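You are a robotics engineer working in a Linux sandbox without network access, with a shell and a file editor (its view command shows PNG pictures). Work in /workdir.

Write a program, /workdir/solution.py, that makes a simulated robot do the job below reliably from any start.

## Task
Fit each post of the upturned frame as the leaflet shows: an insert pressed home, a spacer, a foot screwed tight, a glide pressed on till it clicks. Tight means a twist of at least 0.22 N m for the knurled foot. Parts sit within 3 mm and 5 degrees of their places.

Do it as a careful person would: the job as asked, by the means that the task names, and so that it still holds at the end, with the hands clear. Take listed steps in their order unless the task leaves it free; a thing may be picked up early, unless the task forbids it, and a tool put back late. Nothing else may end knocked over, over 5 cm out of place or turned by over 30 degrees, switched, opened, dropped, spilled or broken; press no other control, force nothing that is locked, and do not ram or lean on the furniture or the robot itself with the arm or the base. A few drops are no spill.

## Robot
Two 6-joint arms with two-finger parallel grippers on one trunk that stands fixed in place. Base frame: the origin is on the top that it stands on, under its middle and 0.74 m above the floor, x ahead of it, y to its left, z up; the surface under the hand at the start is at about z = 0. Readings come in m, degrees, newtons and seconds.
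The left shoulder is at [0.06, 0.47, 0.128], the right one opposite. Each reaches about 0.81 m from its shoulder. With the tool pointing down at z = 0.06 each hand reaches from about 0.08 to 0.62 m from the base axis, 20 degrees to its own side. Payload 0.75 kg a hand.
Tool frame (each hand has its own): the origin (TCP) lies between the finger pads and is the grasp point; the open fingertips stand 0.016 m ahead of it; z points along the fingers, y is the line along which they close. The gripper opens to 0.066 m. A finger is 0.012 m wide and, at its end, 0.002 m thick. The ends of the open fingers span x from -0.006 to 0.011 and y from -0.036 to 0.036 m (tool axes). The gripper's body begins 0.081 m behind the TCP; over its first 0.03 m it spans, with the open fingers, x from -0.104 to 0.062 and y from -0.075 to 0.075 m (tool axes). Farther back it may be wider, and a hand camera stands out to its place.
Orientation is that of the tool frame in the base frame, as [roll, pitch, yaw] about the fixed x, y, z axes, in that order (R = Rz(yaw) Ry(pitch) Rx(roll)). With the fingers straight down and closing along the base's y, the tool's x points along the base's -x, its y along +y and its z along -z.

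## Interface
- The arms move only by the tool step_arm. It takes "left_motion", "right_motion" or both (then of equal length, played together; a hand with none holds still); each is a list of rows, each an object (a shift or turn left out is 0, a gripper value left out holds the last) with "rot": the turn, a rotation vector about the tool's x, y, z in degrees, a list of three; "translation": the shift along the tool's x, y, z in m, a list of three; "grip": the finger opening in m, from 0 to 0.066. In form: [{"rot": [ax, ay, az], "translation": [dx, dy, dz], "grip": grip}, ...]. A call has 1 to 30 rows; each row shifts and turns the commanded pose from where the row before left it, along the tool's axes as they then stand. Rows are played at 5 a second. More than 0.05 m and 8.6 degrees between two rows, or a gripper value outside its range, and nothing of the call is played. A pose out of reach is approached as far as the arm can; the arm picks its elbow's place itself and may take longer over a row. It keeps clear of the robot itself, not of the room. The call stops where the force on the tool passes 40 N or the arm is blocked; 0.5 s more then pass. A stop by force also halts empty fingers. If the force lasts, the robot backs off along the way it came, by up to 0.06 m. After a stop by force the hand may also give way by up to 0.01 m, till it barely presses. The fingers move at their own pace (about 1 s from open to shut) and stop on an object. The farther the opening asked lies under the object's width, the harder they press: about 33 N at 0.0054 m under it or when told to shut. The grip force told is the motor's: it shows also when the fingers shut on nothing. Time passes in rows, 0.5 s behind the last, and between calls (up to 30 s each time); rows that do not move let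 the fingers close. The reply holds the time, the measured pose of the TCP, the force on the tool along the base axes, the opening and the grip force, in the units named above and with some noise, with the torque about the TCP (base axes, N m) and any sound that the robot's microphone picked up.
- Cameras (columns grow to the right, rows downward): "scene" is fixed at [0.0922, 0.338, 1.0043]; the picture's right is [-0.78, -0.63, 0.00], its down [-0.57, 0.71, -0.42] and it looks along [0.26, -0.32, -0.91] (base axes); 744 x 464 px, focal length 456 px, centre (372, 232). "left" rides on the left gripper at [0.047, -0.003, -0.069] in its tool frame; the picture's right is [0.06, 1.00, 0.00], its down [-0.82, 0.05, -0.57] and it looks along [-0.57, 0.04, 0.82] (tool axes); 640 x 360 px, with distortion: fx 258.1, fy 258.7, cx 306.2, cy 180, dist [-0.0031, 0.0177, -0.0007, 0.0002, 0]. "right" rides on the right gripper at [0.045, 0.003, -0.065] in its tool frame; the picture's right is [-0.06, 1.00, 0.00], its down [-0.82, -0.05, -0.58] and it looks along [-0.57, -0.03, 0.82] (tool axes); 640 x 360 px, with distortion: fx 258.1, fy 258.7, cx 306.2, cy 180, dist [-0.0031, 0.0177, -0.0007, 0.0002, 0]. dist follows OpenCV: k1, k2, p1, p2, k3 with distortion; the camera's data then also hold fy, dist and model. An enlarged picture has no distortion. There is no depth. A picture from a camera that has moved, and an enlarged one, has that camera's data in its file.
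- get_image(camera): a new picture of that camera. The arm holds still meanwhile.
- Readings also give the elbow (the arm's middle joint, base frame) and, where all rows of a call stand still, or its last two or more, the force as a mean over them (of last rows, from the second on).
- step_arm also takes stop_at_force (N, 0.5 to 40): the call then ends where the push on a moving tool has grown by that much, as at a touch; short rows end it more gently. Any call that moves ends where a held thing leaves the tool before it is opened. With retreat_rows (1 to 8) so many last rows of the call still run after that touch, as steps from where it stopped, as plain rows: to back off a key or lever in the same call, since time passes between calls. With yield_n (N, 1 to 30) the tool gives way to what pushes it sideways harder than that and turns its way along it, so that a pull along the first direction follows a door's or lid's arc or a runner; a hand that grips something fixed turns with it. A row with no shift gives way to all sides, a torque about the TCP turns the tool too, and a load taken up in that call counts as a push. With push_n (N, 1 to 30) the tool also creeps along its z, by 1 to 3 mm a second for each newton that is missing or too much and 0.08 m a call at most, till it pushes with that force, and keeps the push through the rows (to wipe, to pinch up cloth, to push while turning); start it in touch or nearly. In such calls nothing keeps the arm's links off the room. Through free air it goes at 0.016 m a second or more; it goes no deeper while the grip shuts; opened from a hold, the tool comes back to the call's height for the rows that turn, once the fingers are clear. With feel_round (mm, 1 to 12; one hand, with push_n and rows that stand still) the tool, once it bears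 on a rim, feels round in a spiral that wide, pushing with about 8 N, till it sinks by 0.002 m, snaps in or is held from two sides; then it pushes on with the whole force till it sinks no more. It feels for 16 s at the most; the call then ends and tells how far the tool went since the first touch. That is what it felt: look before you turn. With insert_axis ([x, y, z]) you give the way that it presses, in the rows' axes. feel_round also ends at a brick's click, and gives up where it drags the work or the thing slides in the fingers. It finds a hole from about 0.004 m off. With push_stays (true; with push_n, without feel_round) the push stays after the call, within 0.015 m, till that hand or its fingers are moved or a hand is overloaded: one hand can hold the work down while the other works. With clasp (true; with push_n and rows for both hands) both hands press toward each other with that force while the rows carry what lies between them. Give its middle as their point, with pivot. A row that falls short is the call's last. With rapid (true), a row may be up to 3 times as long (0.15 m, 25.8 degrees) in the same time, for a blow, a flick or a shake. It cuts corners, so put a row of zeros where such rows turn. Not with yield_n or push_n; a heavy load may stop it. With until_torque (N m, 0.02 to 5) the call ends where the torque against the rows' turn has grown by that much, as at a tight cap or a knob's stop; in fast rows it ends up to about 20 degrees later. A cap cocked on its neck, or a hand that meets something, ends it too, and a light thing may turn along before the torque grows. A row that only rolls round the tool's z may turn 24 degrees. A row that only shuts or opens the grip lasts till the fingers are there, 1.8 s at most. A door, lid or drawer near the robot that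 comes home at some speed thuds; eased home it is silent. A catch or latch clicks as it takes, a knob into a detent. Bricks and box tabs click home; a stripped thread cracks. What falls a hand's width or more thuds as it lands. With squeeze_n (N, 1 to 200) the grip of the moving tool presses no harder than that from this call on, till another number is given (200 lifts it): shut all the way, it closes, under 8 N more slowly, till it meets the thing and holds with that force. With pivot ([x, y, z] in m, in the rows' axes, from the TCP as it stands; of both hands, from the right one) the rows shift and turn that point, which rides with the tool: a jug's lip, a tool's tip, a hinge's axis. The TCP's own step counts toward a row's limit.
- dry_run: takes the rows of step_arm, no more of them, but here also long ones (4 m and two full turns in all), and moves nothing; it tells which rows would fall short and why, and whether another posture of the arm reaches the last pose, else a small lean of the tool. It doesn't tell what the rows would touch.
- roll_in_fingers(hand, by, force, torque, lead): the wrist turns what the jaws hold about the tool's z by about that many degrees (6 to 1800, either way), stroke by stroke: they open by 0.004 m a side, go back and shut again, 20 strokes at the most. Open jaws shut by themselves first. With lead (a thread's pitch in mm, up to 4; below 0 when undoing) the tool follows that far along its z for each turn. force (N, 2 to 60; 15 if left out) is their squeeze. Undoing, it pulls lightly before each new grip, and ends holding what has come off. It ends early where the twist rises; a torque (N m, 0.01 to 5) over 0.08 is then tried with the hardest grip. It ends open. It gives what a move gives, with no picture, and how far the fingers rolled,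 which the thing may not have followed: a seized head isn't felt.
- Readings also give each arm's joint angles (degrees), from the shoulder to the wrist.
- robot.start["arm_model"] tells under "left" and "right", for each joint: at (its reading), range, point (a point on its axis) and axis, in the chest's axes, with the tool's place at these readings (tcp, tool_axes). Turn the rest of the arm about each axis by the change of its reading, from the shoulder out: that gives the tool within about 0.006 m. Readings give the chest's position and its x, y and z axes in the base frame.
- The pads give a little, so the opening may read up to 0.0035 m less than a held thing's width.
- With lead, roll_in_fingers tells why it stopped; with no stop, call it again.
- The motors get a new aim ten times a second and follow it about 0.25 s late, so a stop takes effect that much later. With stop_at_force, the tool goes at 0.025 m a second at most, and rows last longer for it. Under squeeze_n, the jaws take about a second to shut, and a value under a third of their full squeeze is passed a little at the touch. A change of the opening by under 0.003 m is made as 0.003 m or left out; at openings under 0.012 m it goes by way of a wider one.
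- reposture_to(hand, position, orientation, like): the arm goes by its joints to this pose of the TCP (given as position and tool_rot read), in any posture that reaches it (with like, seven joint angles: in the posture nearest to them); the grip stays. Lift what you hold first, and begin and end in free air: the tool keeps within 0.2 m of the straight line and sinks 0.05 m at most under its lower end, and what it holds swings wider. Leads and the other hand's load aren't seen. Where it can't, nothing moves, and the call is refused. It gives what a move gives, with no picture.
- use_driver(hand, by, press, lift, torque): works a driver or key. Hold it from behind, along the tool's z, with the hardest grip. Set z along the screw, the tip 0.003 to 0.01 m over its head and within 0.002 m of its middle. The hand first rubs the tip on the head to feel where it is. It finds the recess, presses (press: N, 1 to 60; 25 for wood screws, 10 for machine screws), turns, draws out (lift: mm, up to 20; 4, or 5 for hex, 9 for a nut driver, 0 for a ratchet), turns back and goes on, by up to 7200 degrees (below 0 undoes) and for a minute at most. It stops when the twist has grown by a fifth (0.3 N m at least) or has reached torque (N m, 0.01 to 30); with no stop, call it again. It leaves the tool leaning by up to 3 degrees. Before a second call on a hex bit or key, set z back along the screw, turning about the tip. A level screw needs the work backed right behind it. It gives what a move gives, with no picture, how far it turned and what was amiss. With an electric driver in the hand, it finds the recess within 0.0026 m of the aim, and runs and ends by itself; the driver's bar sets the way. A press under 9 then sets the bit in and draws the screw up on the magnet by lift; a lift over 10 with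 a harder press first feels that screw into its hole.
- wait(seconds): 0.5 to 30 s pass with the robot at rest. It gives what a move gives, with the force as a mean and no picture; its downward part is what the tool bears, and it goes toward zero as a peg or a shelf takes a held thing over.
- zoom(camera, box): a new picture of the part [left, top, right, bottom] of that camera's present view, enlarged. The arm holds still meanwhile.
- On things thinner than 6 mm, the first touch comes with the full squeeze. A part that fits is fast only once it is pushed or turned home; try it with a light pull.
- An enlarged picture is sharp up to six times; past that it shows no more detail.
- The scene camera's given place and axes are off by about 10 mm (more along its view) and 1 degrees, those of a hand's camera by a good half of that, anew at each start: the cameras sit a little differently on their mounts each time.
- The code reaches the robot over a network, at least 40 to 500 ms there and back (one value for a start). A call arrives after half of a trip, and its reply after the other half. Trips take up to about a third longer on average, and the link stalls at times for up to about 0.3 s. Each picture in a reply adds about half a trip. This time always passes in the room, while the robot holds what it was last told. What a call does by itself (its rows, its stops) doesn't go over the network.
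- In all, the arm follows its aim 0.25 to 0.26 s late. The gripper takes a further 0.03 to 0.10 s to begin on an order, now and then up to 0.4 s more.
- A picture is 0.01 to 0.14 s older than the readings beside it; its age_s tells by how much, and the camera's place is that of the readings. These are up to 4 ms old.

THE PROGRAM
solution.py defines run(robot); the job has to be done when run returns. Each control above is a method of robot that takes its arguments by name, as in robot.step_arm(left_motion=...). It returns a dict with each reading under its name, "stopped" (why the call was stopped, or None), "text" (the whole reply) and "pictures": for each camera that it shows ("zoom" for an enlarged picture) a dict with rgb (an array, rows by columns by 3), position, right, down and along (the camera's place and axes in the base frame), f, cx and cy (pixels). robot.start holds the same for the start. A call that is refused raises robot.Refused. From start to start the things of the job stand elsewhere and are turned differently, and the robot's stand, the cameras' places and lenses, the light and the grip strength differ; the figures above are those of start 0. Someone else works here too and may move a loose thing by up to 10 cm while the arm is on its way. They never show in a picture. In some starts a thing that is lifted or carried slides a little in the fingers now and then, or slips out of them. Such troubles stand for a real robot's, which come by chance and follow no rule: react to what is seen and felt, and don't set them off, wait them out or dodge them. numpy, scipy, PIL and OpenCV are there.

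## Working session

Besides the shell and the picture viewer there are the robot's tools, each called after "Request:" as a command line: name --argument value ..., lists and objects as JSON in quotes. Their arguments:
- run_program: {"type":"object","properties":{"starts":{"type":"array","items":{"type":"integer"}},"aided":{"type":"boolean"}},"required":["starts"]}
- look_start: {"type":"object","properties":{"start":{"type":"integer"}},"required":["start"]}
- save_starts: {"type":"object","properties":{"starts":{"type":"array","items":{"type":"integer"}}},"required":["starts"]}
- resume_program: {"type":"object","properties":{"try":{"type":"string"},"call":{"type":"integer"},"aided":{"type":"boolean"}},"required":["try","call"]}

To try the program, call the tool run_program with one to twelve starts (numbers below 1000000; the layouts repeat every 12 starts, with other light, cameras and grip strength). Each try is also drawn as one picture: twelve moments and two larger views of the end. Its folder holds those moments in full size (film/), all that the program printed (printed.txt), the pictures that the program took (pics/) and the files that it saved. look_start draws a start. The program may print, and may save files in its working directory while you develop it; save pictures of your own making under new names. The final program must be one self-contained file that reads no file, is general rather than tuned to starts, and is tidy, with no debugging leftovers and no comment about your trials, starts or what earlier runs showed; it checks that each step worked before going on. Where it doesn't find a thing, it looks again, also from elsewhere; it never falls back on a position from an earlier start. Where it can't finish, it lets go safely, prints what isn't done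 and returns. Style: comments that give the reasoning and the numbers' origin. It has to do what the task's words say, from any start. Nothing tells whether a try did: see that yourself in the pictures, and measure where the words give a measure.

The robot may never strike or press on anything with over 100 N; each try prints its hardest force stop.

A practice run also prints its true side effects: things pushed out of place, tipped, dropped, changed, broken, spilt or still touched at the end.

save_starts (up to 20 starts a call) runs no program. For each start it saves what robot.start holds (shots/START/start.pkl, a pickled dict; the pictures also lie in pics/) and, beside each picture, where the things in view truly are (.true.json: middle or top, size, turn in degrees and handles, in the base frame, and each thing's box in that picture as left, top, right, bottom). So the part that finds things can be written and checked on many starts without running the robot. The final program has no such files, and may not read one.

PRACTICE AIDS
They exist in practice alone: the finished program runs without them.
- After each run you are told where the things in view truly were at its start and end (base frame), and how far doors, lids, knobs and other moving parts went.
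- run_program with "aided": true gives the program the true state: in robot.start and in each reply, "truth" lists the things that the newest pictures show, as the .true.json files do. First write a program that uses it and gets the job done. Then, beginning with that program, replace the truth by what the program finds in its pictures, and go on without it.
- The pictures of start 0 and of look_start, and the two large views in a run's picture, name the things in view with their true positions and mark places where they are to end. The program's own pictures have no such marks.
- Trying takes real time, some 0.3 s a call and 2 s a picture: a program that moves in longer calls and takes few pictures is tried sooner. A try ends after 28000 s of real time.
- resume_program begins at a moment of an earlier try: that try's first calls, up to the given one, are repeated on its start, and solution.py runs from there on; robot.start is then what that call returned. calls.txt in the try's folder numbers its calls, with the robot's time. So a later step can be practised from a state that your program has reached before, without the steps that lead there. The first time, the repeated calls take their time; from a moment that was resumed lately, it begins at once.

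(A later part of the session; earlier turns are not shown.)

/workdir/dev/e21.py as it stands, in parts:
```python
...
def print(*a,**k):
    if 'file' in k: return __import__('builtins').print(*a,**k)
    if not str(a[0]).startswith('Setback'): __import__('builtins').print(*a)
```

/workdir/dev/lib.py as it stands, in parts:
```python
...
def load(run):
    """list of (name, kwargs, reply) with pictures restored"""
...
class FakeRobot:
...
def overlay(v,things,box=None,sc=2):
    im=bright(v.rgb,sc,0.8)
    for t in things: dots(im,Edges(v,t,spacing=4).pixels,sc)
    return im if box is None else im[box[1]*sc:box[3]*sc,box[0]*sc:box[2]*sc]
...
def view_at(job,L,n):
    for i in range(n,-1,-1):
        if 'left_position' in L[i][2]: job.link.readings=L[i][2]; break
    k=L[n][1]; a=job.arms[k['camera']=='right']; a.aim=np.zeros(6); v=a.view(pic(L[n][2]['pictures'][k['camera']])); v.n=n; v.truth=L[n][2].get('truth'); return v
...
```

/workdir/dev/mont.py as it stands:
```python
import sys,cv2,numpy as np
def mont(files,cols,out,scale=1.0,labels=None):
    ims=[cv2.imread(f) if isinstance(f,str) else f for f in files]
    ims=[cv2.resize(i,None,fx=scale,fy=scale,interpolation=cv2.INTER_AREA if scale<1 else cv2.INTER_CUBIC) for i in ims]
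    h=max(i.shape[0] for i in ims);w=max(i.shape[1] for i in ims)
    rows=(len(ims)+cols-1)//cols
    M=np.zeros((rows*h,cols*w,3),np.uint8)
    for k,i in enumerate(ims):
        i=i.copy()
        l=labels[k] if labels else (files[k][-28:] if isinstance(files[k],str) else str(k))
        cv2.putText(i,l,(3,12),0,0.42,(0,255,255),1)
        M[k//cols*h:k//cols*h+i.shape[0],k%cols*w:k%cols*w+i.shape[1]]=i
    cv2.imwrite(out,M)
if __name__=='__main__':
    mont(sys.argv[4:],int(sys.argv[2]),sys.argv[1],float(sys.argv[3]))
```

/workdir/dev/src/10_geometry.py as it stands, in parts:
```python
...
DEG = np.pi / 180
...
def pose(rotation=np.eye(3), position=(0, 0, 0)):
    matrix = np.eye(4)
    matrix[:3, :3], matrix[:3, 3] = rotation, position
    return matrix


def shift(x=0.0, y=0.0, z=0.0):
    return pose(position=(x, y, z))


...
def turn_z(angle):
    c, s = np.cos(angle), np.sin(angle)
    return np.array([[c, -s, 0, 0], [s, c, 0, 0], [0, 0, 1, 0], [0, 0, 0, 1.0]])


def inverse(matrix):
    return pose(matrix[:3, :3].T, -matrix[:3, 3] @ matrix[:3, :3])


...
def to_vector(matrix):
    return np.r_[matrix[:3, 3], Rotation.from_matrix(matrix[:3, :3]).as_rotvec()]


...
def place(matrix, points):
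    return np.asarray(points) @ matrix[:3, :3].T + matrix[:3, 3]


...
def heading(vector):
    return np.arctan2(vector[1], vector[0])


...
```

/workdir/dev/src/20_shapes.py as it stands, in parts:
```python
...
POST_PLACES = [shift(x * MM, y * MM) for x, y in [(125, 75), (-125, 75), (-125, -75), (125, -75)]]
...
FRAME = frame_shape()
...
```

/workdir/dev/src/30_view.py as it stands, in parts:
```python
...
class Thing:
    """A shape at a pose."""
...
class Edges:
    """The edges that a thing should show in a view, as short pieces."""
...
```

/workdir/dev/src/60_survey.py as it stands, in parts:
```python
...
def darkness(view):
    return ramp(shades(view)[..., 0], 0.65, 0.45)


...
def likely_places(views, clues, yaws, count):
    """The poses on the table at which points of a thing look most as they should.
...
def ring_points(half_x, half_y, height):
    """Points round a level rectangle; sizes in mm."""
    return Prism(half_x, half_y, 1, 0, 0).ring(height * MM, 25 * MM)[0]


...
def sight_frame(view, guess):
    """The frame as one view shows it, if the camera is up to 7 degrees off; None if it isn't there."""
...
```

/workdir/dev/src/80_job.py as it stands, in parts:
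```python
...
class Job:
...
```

View /tmp/w/a.png

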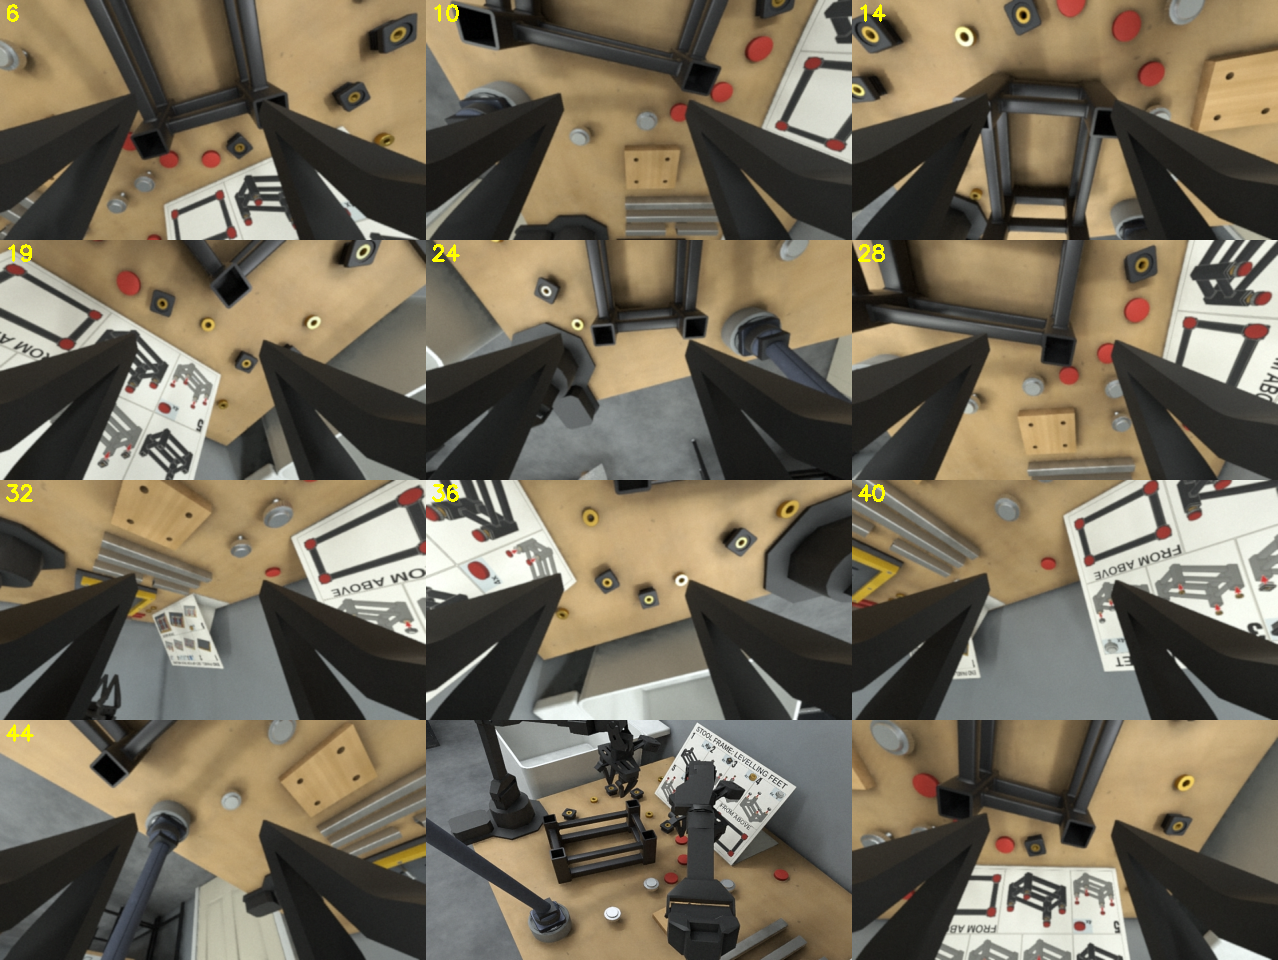

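```bash
cd /workdir; cat /tmp/w/h9.py; cat dev/lib.py; ls runs/026_start27; cat dev/src/30_view*
```

```text
exec(open('/workdir/dev/lib.py').read())
L=load('026_start27'); ims=[]
for n,(nm,k,r) in enumerate(L):
    if nm=='get_image':
        p=list(r['pictures'].values())[0]; im=cv2.resize(pic(p)['rgb'][:,:,::-1].copy(),(426,240),interpolation=cv2.INTER_AREA); cv2.putText(im,str(n),(5,20),0,.7,(0,255,255),2); ims.append(im)
for c in ('scene','left'): ims.append(cv2.resize(pic(L[0][2]['pictures'][c])['rgb'][:,:,::-1].copy(),(426,240),interpolation=cv2.INTER_AREA))
cv2.imwrite('/tmp/w/a.png',np.vstack([np.hstack(ims[i:i+3]) for i in range(0,12,3)]))
import glob as _g, json
for _f in sorted(_g.glob('/workdir/dev/src/*.py')): exec(compile(open(_f).read(),_f,'exec'))
import pickle, glob
np.set_printoptions(precision=4,suppress=True,linewidth=170)
import sys; sys.path.insert(0,"/workdir/dev")
from mont import mont
def load(run):
    """list of (name, kwargs, reply) with pictures restored"""
    run=glob.glob(f'/workdir/runs/{run}')[0]; L=[]
    with open(run+'/rec.pkl','rb') as f:
        while True:
            try: L.append(pickle.load(f))
            except EOFError: break
    fs=sorted([f for f in glob.glob(run+'/pics/*.png') if not f.split('/')[-1].startswith('000_')],key=lambda f:int(f.split('/')[-1].split('_')[0])); j=0
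    for i,(n,k,r) in enumerate(L):
        for c,p in r.get('pictures',{}).items():
            if i==0: p['file']=f'{run}/pics/000_{c}.png'
            else: p['file']=fs[j]; j+=1
    return L
def pic(p):
    if isinstance(p,str): p=dict(json.load(open(p[:-4]+'.json')),file=p)
    return dict(p,rgb=cv2.imread(p['file'])[:,:,::-1].copy())
def bright(rgb,sc=1,g=0.6):
    im=cv2.resize(rgb[:,:,::-1],None,fx=sc,fy=sc,interpolation=cv2.INTER_CUBIC); return (255*(im/255.)**g).astype(np.uint8)
def dots(im,uv,sc=1,col=(0,255,0),r=1):
    for u in uv:
        if np.abs(u).max()<5000: cv2.circle(im,tuple(int(x) for x in np.round((u+.5)*sc-.5)),r,col,-1)
    return im
class FakeRobot:
    def __init__(s,L): s.start=dict(L[0][2]); s.start['pictures']={c:pic(p) for c,p in s.start['pictures'].items()}
def replay(run,sel=None):
    """room, views (calibrated, with .n = call number, .truth), list"""
    L=load(run); st=pickle.load(open(glob.glob(f'/workdir/runs/{run}')[0]+'/state.pkl','rb')); link=Link(FakeRobot(L)); arms=[Arm(link,'left'),Arm(link,'right')]
    for a,e in zip(arms,st['errors']): a.errors=e; a.calibrated=True; a.register(a.first_view)
    room=Room(arms); room.frame=Thing(FRAME,st['frame']); room.leaflet=[Thing(LEAFLET,st['leaflet']),Thing(LEAFLET_STAND,st['leaflet'])]; V=[]; tr=None
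    for i,(n,k,r) in enumerate(L):
        if 'left_position' in r: link.readings=r
        if r.get('truth'): tr=r['truth']
        if n=='get_image' and k['camera']!='scene' and (sel is None or i in sel):
            a=arms[k['camera']=='right']; a.aim=np.zeros(6); v=a.view(pic(r['pictures'][k['camera']])); v.n=i; v.truth=tr; V.append(v)
    return room,V,L
def truth_parts(L,room):
    T={}
    for n,k,r in L:
        for t in r.get('truth') or []: T[t['name'].split()[-1],tuple(t['centre'])]=t
    f=[t for k,t in T.items() if k[0]=='frame'][0]; F=shift(*f['centre'][:2])@turn_z(f['yaw']*DEG)
    if F[:3,0]@room.frame.pose[:3,0]<0: F=F@turn_z(np.pi)
    G=room.frame.pose@inverse(F)
    return [(k[0],place(G,t['centre']),t) for k,t in T.items() if k[0]!='frame']
def P(*a): print(*a)
def replay2(run,origin):
    """views of a resumed run: room, {call: view}, list"""
    room,_,L0=replay(origin,sel=[]); link=room.arms[0].link
    run=glob.glob(f'/workdir/runs/{run}')[0]; L=[]
    with open(run+'/rec.pkl','rb') as f:
        while True:
            try: L.append(pickle.load(f))
            except EOFError: break
    fs=sorted(glob.glob(run+'/pics/*.png'),key=lambda f:int(f.split('/')[-1].split('_')[0]))
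    need=sum(len(r.get('pictures',{})) for n,k,r in L[1:]); fs=fs[len(fs)-need:]; j=0; V={}
    n0=int(open(run+'/calls.txt').read().strip().split('\n')[-1].split()[0])-len(L)+1
    for i,(n,k,r) in enumerate(L):
        if 'left_position' in r: link.readings=r
        if i and n=='get_image':
            p=r['pictures'][k['camera']]; p['file']=fs[j]; j+=1
            a=room.arms[k['camera']=='right']; a.aim=np.zeros(6); v=a.view(pic(p)); v.n=n0+i; v.truth=r.get('truth'); V[v.n]=v
    return room,V,L
def overlay(v,things,box=None,sc=2):
    im=bright(v.rgb,sc,0.8)
    for t in things: dots(im,Edges(v,t,spacing=4).pixels,sc)
    return im if box is None else im[box[1]*sc:box[3]*sc,box[0]*sc:box[2]*sc]
def job_at(run,n,origin=None):
    """offline Job from the checkpoint at or before call n of a run (no robot)"""
    run=glob.glob(f'/workdir/runs/{run}')[0]; ck=None
    with open(run+'/ck.pkl','rb') as f:
        while True:
            try: c=pickle.load(f)
            except EOFError: break
            if c['n']<=n: ck=c
    o=ck['origin'].split('/')[-1]; L=load(o); job=Job(FakeRobot(L)); room=job.room; link=job.link; link.robot.n=n
    for a,e,pk in zip(job.arms,ck['errors'],ck['parked']): a.errors=e; a.calibrated=True; a.register(a.first_view); a.parked=pk
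    for i,(nm,k,r) in enumerate(L[:52]):
        if 'left_position' in r: link.readings=r
        if nm=='get_image':
            a=job.arms[k['camera']=='right']; a.aim=np.zeros(6); job.survey.views.append(a.view(pic(r['pictures'][k['camera']])))
    M=[]
    with open(run+'/rec.pkl','rb') as f:
        while True:
            try: M.append(pickle.load(f))
            except EOFError: break
    n0=0 if run.endswith(o) else int(open(run+'/calls.txt').read().strip().split('\n')[-1].split()[0])-len(M)+1
    for i,(nm,k,r) in enumerate(M):
        if n0+i<=n and 'left_position' in r: link.readings=r
    for a in job.arms: a.aim=np.zeros(6); a.lose_aim()
    room.frame=Thing(FRAME,ck['frame']); job.survey.mark_leaflet(Thing(LEAFLET,ck['leaflet'])); room.blocks=[find_block(job.survey.views,room.tall_things())]
    KN={k.name:k for k in KINDS}
    room.loose=[Part(KN[k],at) for k,at in ck['loose']]
    for p,ks,x in zip(job.posts,ck['posts'],ck['proud']): p.kinds=[KN[k] for k in ks]; p.proud=x
    job.update_frame(room.frame.pose)
    return job
def show(L,a,b,side='left'):
    for i in range(a,b+1):
        n,k,r=L[i]; m=k.get(side+'_motion') or k.get('left_motion') or k.get('right_motion') or []
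        tot=np.sum([x.get('translation',[0,0,0]) for x in m],0)*1e3 if m else ''
        print(i,n,len(m),np.round(tot,1) if m else '',{a:b for a,b in k.items() if 'motion' not in a and a not in('like','orientation')},np.round(np.array(r.get(side+'_position',[0,0,0]))*1e3,1),r.get(side+'_ft_force'),r.get(side+'_grip_width'),r.get('heard') or '',(r.get('stopped') or '')[:70],r.get('refused',''))
def view_at(job,L,n):
    for i in range(n,-1,-1):
        if 'left_position' in L[i][2]: job.link.readings=L[i][2]; break
    k=L[n][1]; a=job.arms[k['camera']=='right']; a.aim=np.zeros(6); v=a.view(pic(L[n][2]['pictures'][k['camera']])); v.n=n; v.truth=L[n][2].get('truth'); return v
def fitted_shape(job):
    shape=FRAME
    for each in job.posts:
        for kind,h in each.heights(): shape=shape.joined(kind.shape,each.at@shift(z=h))
    return shape
def overlay2(v,t,blockers=(),sc=2):
    im=bright(v.rgb,sc,0.6); e=Edges(v,t,blockers); o,s=e.offsets(1.5); ok=(s>FAINT_EDGE)&(abs(o)<1)
    dots(im,e.pixels[ok],sc); dots(im,e.pixels[~ok],sc,(0,0,255)); return im
def rp(r,side): return pose(Rotation.from_euler('xyz',r[side+'_tool_rot'],degrees=True).as_matrix(),r[side+'_position'])
def commands(L,side):
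    """integrated commanded pose per call"""
    C=None; out={}
    for i,(n,k,r) in enumerate(L):
        if n=='reposture_to' and k['hand']==side and 'refused' not in r: C=pose(Rotation.from_euler('xyz',k['orientation'],degrees=True).as_matrix(),k['position'])
        if side+'_motion' in k and C is not None and 'refused' not in r:
            for x in k[side+'_motion']: C=C@from_vector(np.r_[x.get('translation',[0,0,0]),np.array(x.get('rot',[0,0,0]))*DEG])
            if r['stopped']: C=rp(r,side)
        if C is not None and (side+'_motion' in k or k.get('hand')==side) and 'refused' not in r: out[i]=C
    return out
def cks(run):
    out=[]
    with open(glob.glob(f'/workdir/runs/{run}')[0]+'/ck.pkl','rb') as f:
        while True:
            try: out.append(pickle.load(f))
            except EOFError: return out
def apply_ck(job,ck,frame=None):
    KN={k.name:k for k in KINDS}
    for p,ks,x in zip(job.posts,ck['posts'],ck['proud']): p.kinds=[KN[k] for k in ks]; p.proud=x
    job.room.loose=[Part(KN[k],at) for k,at in ck['loose']]
    job.update_frame(ck['frame'] if frame is None else frame)
def truth_job(s):
    """offline Job from the saved truth of a start (no arm errors)"""
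    st=pickle.load(open(f'/workdir/shots/{s}/start.pkl','rb'))
    class R: start=st; n=0
    job=Job(R); room=job.room; T={}
    for f in glob.glob(f'/workdir/shots/{s}/pics/*.true.json'):
        d=json.load(open(f)); d=d if isinstance(d,list) else d.get('things',d)
        for t in d: T[t['name'].split()[-1],tuple(t['centre'])]=t
    KN={k.name:k for k in KINDS}
    for (nm,c),t in T.items():
        if nm=='frame': room.frame=Thing(FRAME,shift(*c[:2])@turn_z(t['yaw']*DEG))
        elif nm in KN: room.loose.append(Part(KN[nm],shift(z=.004*(c[2]>.022))@KN[nm].resting(np.array(c)*[1,1,0],t.get('tilt',0)*DEG,t['yaw']*DEG)))
    front={0:.60,1:.52,2:.66,3:.52}.get(s,.56)
    room.unexplored=[box((0,1),(-1,AREA_Y[0]),0.07)]
    job.update_frame(room.frame.pose); return job
calls.txt
film
film.png
out.txt
pics
printed.txt
rec.pkl
solution.py

# ---------------------------------------------------------------------------
# Pictures
# ---------------------------------------------------------------------------

def camera_pose(picture):
    axes = np.array([picture["right"], picture["down"], picture["along"]]).T
    return pose(Rotation.from_matrix(axes).as_matrix(), picture["position"])


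def sample(image, pixels):
    """The image's values at pixel positions of any array shape."""
    flat = np.clip(pixels, -1e4, 1e4).astype(np.float32).reshape(-1, 2)
    # cv2.remap wants a map of moderate width and height.
    padded = np.resize(flat, (len(flat) // 256 + 1, 256, 2))
    values = cv2.remap(image, padded, None, cv2.INTER_LINEAR, borderMode=cv2.BORDER_REPLICATE)
    values = values.reshape(-1, *image.shape[2:])[:len(flat)]
    return values.reshape(pixels.shape[:-1] + image.shape[2:])


DARK_LEVEL = 25     # grey levels; keeps the grain in black areas from counting as edges
FAINT_EDGE = 0.07   # the smallest relative step over two pixels that stands out from the grain


class View:
    """A picture with its camera, and the maps that things are looked for in."""

    def __init__(self, picture):
        self.rgb = np.asarray(picture["rgb"])
        self.pose = camera_pose(picture)
        self.focal = np.array([picture["f"], picture.get("fy", picture["f"])], float)
        # The given centre counts from the picture's corner, arrays from the first pixel's middle.
        self.centre = np.array([picture["cx"], picture["cy"]]) - 0.5
        self.distortion = np.array(picture.get("dist", np.zeros(5)), float)
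        self.size = np.array(self.rgb.shape[1::-1])
        self.hidden = np.zeros(self.rgb.shape[:2], np.uint8)

    @property
    @functools.lru_cache(maxsize=6)
    def channels(self):
        """Brightness, redness and yellowness.

        Steps in them are later divided by the brightness around, so that shade and exposure
        matter little; colour counts more, since a shadow's edge has none.
        """
        red, green, blue = np.moveaxis(cv2.GaussianBlur(self.rgb.astype(np.float32), (0, 0), 0.7), 2, 0)
        return np.dstack([(red + green + blue) / 3, red - green, (red + green) / 2 - blue])

    @property
    def eye(self):
        return self.pose[:3, 3]

    def project(self, points):
        points = place(inverse(self.pose), points)
        flat = points[..., :2] / np.maximum(points[..., 2:], 1e-3)
        x, y = flat[..., 0], flat[..., 1]
        k1, k2, p1, p2, k3 = self.distortion
        r2 = np.minimum(x * x + y * y, 4.0)
        radial = 1 + r2 * (k1 + r2 * (k2 + r2 * k3))
        bent = np.stack([x * radial + 2 * p1 * x * y + p2 * (r2 + 2 * x * x),
                         y * radial + 2 * p2 * x * y + p1 * (r2 + 2 * y * y)], axis=-1)
        return bent * self.focal + self.centre

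    def rays(self, pixels):
        flat = ((np.asarray(pixels, float) - self.centre) / self.focal).reshape(-1, 1, 2)
        flat = cv2.undistortPoints(flat, np.eye(3), self.distortion)[:, 0]
        return np.c_[flat, np.ones(len(flat))] @ self.pose[:3, :3].T

    def on_level(self, pixels, height):
        """Where the pixels' rays meet a level plane."""
        rays = self.rays(pixels)
        return self.eye + rays * (height - self.eye[2]) / np.minimum(rays[:, 2:], -1e-3)

    def shows(self, points, blockers=()):
        """Which points lie in the picture, behind neither the fingers nor a blocker."""
        pixels = self.project(points)
        seen = np.all((pixels > 2) & (pixels < self.size - 3), axis=-1)
        seen &= sample(self.hidden, pixels) == 0
        for thing in blockers:
            back = inverse(thing.pose)
            eye = place(back, self.eye)
            seen[seen] = thing.shape.entry(eye, place(back, points[seen]) - eye) > 1
        return seen

    def silhouette(self, things):
        """A mask of the fingers and of where things lie in the picture."""
        mask = self.hidden.copy()
        for thing in things:
            for solid in thing.shape.solids:
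                corners = place(thing.pose @ solid.at, np.vstack([solid.ring(end, 4 * MM)[0] for end in solid.ends]))
                pixels = self.project(corners[place(inverse(self.pose), corners)[:, 2] > 20 * MM])
                if len(pixels):
                    cv2.fillConvexPoly(mask, cv2.convexHull(pixels.round().astype(np.int32)), 255)
        return cv2.dilate(mask, np.ones((5, 5)))

    @functools.lru_cache(maxsize=3)
    def edge_field(self):
        """Per pixel the direction across the edge there, as a doubled angle of length up to 1."""
        level = cv2.GaussianBlur(self.channels[..., 0], (0, 0), 1.5)[..., None] + DARK_LEVEL
        dx = cv2.Sobel(self.channels, cv2.CV_32F, 1, 0, scale=0.25) / level
        dy = cv2.Sobel(self.channels, cv2.CV_32F, 0, 1, scale=0.25) / level
        field = np.dstack([(dx * dx - dy * dy).sum(axis=2), (2 * dx * dy).sum(axis=2)])
        field /= (dx * dx + dy * dy).sum(axis=2)[..., None] + (2 * FAINT_EDGE) ** 2
        field[self.hidden > 0] = 0
        return cv2.GaussianBlur(field, (0, 0), 1.0)


class Thing:
    """A shape at a pose."""

    def __init__(self, shape, at):
        self.shape, self.pose = shape, at

    def gap(self, points):
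        return self.shape.gap(place(inverse(self.pose), points))


class Edges:
    """The edges that a thing should show in a view, as short pieces."""

    def __init__(self, view, thing, blockers=(), spacing=3.0):
        eye = place(inverse(thing.pose), view.eye)
        pixel = 1 / view.focal[0]
        step = np.clip(spacing * pixel * thing.shape.gap(eye), 0.8 * MM, 4 * MM)
        points, tangents, normals, black = thing.shape.edges(eye, step, pixel)
        points, turning = place(thing.pose, points), thing.pose[:3, :3].T
        pixels, seen = view.project(points), view.shows(points, blockers)
        along = view.project(points + step * tangents @ turning) - pixels
        # Far edges and those seen end-on are thinned out, so that each counts by its length in the picture.
        weights = np.minimum(np.linalg.norm(along, axis=1) / spacing, 1)
        kept = np.diff(np.floor(np.cumsum(weights)), prepend=0) > 0
        self.view, self.total, kept = view, kept.sum(), kept & seen
        self.points, self.pixels, self.rising = points[kept], pixels[kept], black[kept]
        self.normals = normals[kept] @ turning
        across, tiny = unit(along[kept])[:, ::-1] * [1, -1], 0.1 * MM
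        gain = ((view.project(self.points + tiny * self.normals) - self.pixels) * across).sum(axis=1)
        self.across, self.gain = across * np.sign(gain)[:, None], np.abs(gain) / tiny

    def slopes(self, about):
        """Pixels that each piece moves outward per shift and turn in the axes of a pose."""
        local, normals = place(inverse(about), self.points), self.normals @ about[:3, :3]
        return np.c_[normals, np.cross(local, normals)] * self.gain[:, None]

    def offsets(self, window):
        """How far outward the picture's edge lies from each piece, and how strong it is."""
        steps = np.arange(-window - 1.5, window + 1.6, 0.5)
        profile = sample(self.view.channels,
                         self.pixels[:, None] + steps[:, None] * self.across[:, None])
        change = profile[:, 4:] - profile[:, :-4]
        strength = np.linalg.norm(change, axis=2)
        # A black thing is darker than whatever lies behind it.
        strength[self.rising] = np.maximum(change[self.rising, :, 0], 0)
        steps = steps[2:-2]
        level = (profile[:, 4:, 0] + profile[:, :-4, 0]) / 2 + DARK_LEVEL
        before, here, after = strength[:, :-2], strength[:, 1:-1], strength[:, 2:]
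        peaks = np.where((here >= before) & (here > after), here / level[:, 1:-1], 0)
        rows = np.arange(len(peaks))
        best = np.argmax(np.sqrt(peaks) * np.exp(-0.5 * (steps[1:-1] / window) ** 2), axis=1)
        before, here, after = before[rows, best], here[rows, best], after[rows, best]
        vertex = 0.25 * (before - after) / np.minimum(before - 2 * here + after, -1e-6)
        return steps[best + 1] + np.clip(vertex, -0.25, 0.25), peaks[rows, best]

    def agreement(self, moves):
        """For each move (a pose applied in the base frame): how well the picture bears it out."""
        moved = np.einsum("hij,nj->hni", moves[:, :3, :3], self.points) + moves[:, None, :3, 3]
        x, y = self.across.T
        field = sample(self.view.edge_field(), self.view.project(moved))
        return (field * np.c_[x * x - y * y, 2 * x * y]).sum(axis=(1, 2))


def spread(shifts, turns):
    """Standard deviations of a pose, from mm and degrees."""
    return np.r_[np.array(shifts) * MM, np.array(turns) * DEG]


class Fit:
    """A thing's pose refined on the edges in some views.

    `spread` tells how far it may lie from where it was thought to be, as standard deviations of
    shift and turn in the axes of the pose `about`. `quality` is the share of its visible edges
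    that the pictures show within a pixel, `seen` the share of its edges that is in view.
    """

    def __init__(self, views, thing, spread, about=None, blockers=(), windows=(4, 2.5, 1.5, 1.5),
                 start=None):
        about = thing.pose if about is None else about
        rest = inverse(about) @ thing.pose
        prior = np.diag(1 / np.maximum(spread, 1e-6) ** 2)
        self.shape, self.pose = thing.shape, thing.pose if start is None else start
        for window in windows:
            edges = [Edges(view, self, blockers) for view in views]
            moved = self.pose @ inverse(rest)
            slopes = np.vstack([each.slopes(moved) for each in edges])
            offsets, strengths = np.hstack([each.offsets(window) for each in edges])
            so_far, step = to_vector(inverse(about) @ moved), np.zeros(6)
            # Neighbouring pieces err alike, so each counts as a measurement good to 1 pixel.
            for scale in window * np.array([1, 0.6, 0.35, 0.25, 0.25]):
                misses = offsets - slopes @ step
                weights = (strengths > FAINT_EDGE) / (1 + (misses / scale) ** 2)
                self.information = slopes.T @ (slopes * weights[:, None])
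                step = np.linalg.solve(self.information + prior,
                                       slopes.T @ (weights * offsets) - prior @ so_far)
            # Going by way of the six numbers keeps rounding errors from skewing the axes.
            self.pose = from_vector(to_vector(moved @ from_vector(step) @ rest))
        self.count = len(offsets)
        self.support = ((strengths > FAINT_EDGE) & (np.abs(offsets - slopes @ step) < 1)).sum()
        self.quality = self.support / max(self.count, 1)
        self.seen = self.count / max(sum(each.total for each in edges), 1)

    def gap(self, points):
        return self.shape.gap(place(inverse(self.pose), points))
```

```bash
cd /workdir; cat > /tmp/w/h10.py <<'E'
exec(open('/workdir/dev/lib.py').read())
import time
run=sys.argv[1]
L=load(run); job=Job(FakeRobot(L))
fr=[t for n,k,r in L for t in r.get('truth') or [] if t['name'].endswith('frame')][0]; F=shift(*fr['centre'][:2])@turn_z(fr['yaw']*DEG); print(fr)
ims=[]
for n,(nm,k,r) in enumerate(L[:46]):
    if nm=='get_image':
        v=view_at(job,L,n)
        e=Edges(v,Thing(FRAME,F)); 
        posts = np.array([place(at, [0, 0, height]) for at in POST_PLACES for height in (0.05, 0.11)])
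        clues = [(darkness, ring_points(125, 75, 80), 1), (darkness, ring_points(125, 75, 15), 1),
             (darkness, posts, 1), (darkness, ring_points(60, 15, 50), -0.5),
             (darkness, ring_points(190, 140, 50), -1.5)]
        g=likely_places([v], clues, np.arange(0, 180, 5) * DEG, 3)
        s=sight_frame(v,F)
        print(n,'seen %.2f'%(len(e.pixels)/e.total),'true start->',s and (round(s.quality,2),round(s.seen,2),np.round(to_vector(inverse(v.pose)@s.pose@inverse(F)@v.pose)*[1e3,1e3,1e3,57,57,57],1)),[(np.round(x[:2,3],3).tolist(),round(heading(x[:,0])/DEG)) for x in g])
        im=overlay(v,[Thing(FRAME,F)],sc=1); dk=cv2.cvtColor((darkness(v)*255).astype(np.uint8),cv2.COLOR_GRAY2BGR)
        if n in (6,10,14,24,28): ims.append(np.hstack([im,dk]))
cv2.imwrite('/tmp/w/a.png',np.vstack(ims))
E
python /tmp/w/h10.py 026_start27
```

```text
{'name': 'upturned stool frame', 'centre': [0.232, 0.18, 0.06], 'size': [0.288, 0.188, 0.12], 'yaw': 166.0, 'tilt': 0, 'foot_top_z': [0.0, 0.12]}
6 seen 0.20 true start-> None [([0.245, 0.16], 165), ([0.475, 0.15], 10), ([0.47, 0.12], 170)]
10 seen 0.33 true start-> None [([0.245, 0.18], 165), ([0.21, 0.175], 165), ([0.21, 0.11], 20)]
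14 seen 0.60 true start-> (np.float64(0.87), np.float64(0.58), array([-3.4,  9.8, -5. ,  1.2,  0.6, -0.9])) [([0.235, 0.195], 175), ([0.245, 0.16], 160), ([0.18, 0.045], 165)]
19 seen 0.15 true start-> None [([0.76, 0.49], 130), ([0.74, 0.46], 130), ([0.625, 0.68], 115)]
24 seen 0.36 true start-> None [([0.25, 0.175], 170), ([0.015, 0.225], 170), ([0.215, 0.175], 165)]
28 seen 0.23 true start-> None [([0.24, 0.17], 160), ([0.24, 0.135], 170), ([0.48, 0.105], 165)]
32 seen 0.00 true start-> None [([0.7, -0.2], 150), ([0.675, -0.18], 140), ([0.54, 0.19], 90)]
36 seen 0.02 true start-> None [([0.725, 0.465], 115), ([0.785, 0.51], 135), ([-0.045, 0.505], 130)]
40 seen 0.00 true start-> None [([0.4, 0.05], 55), ([-0.05, 0.06], 50), ([-0.03, 0.03], 55)]
44 seen 0.16 true start-> None [([0.77, 0.095], 160), ([0.15, 0.065], 5), ([0.015, 0.21], 170)]
```

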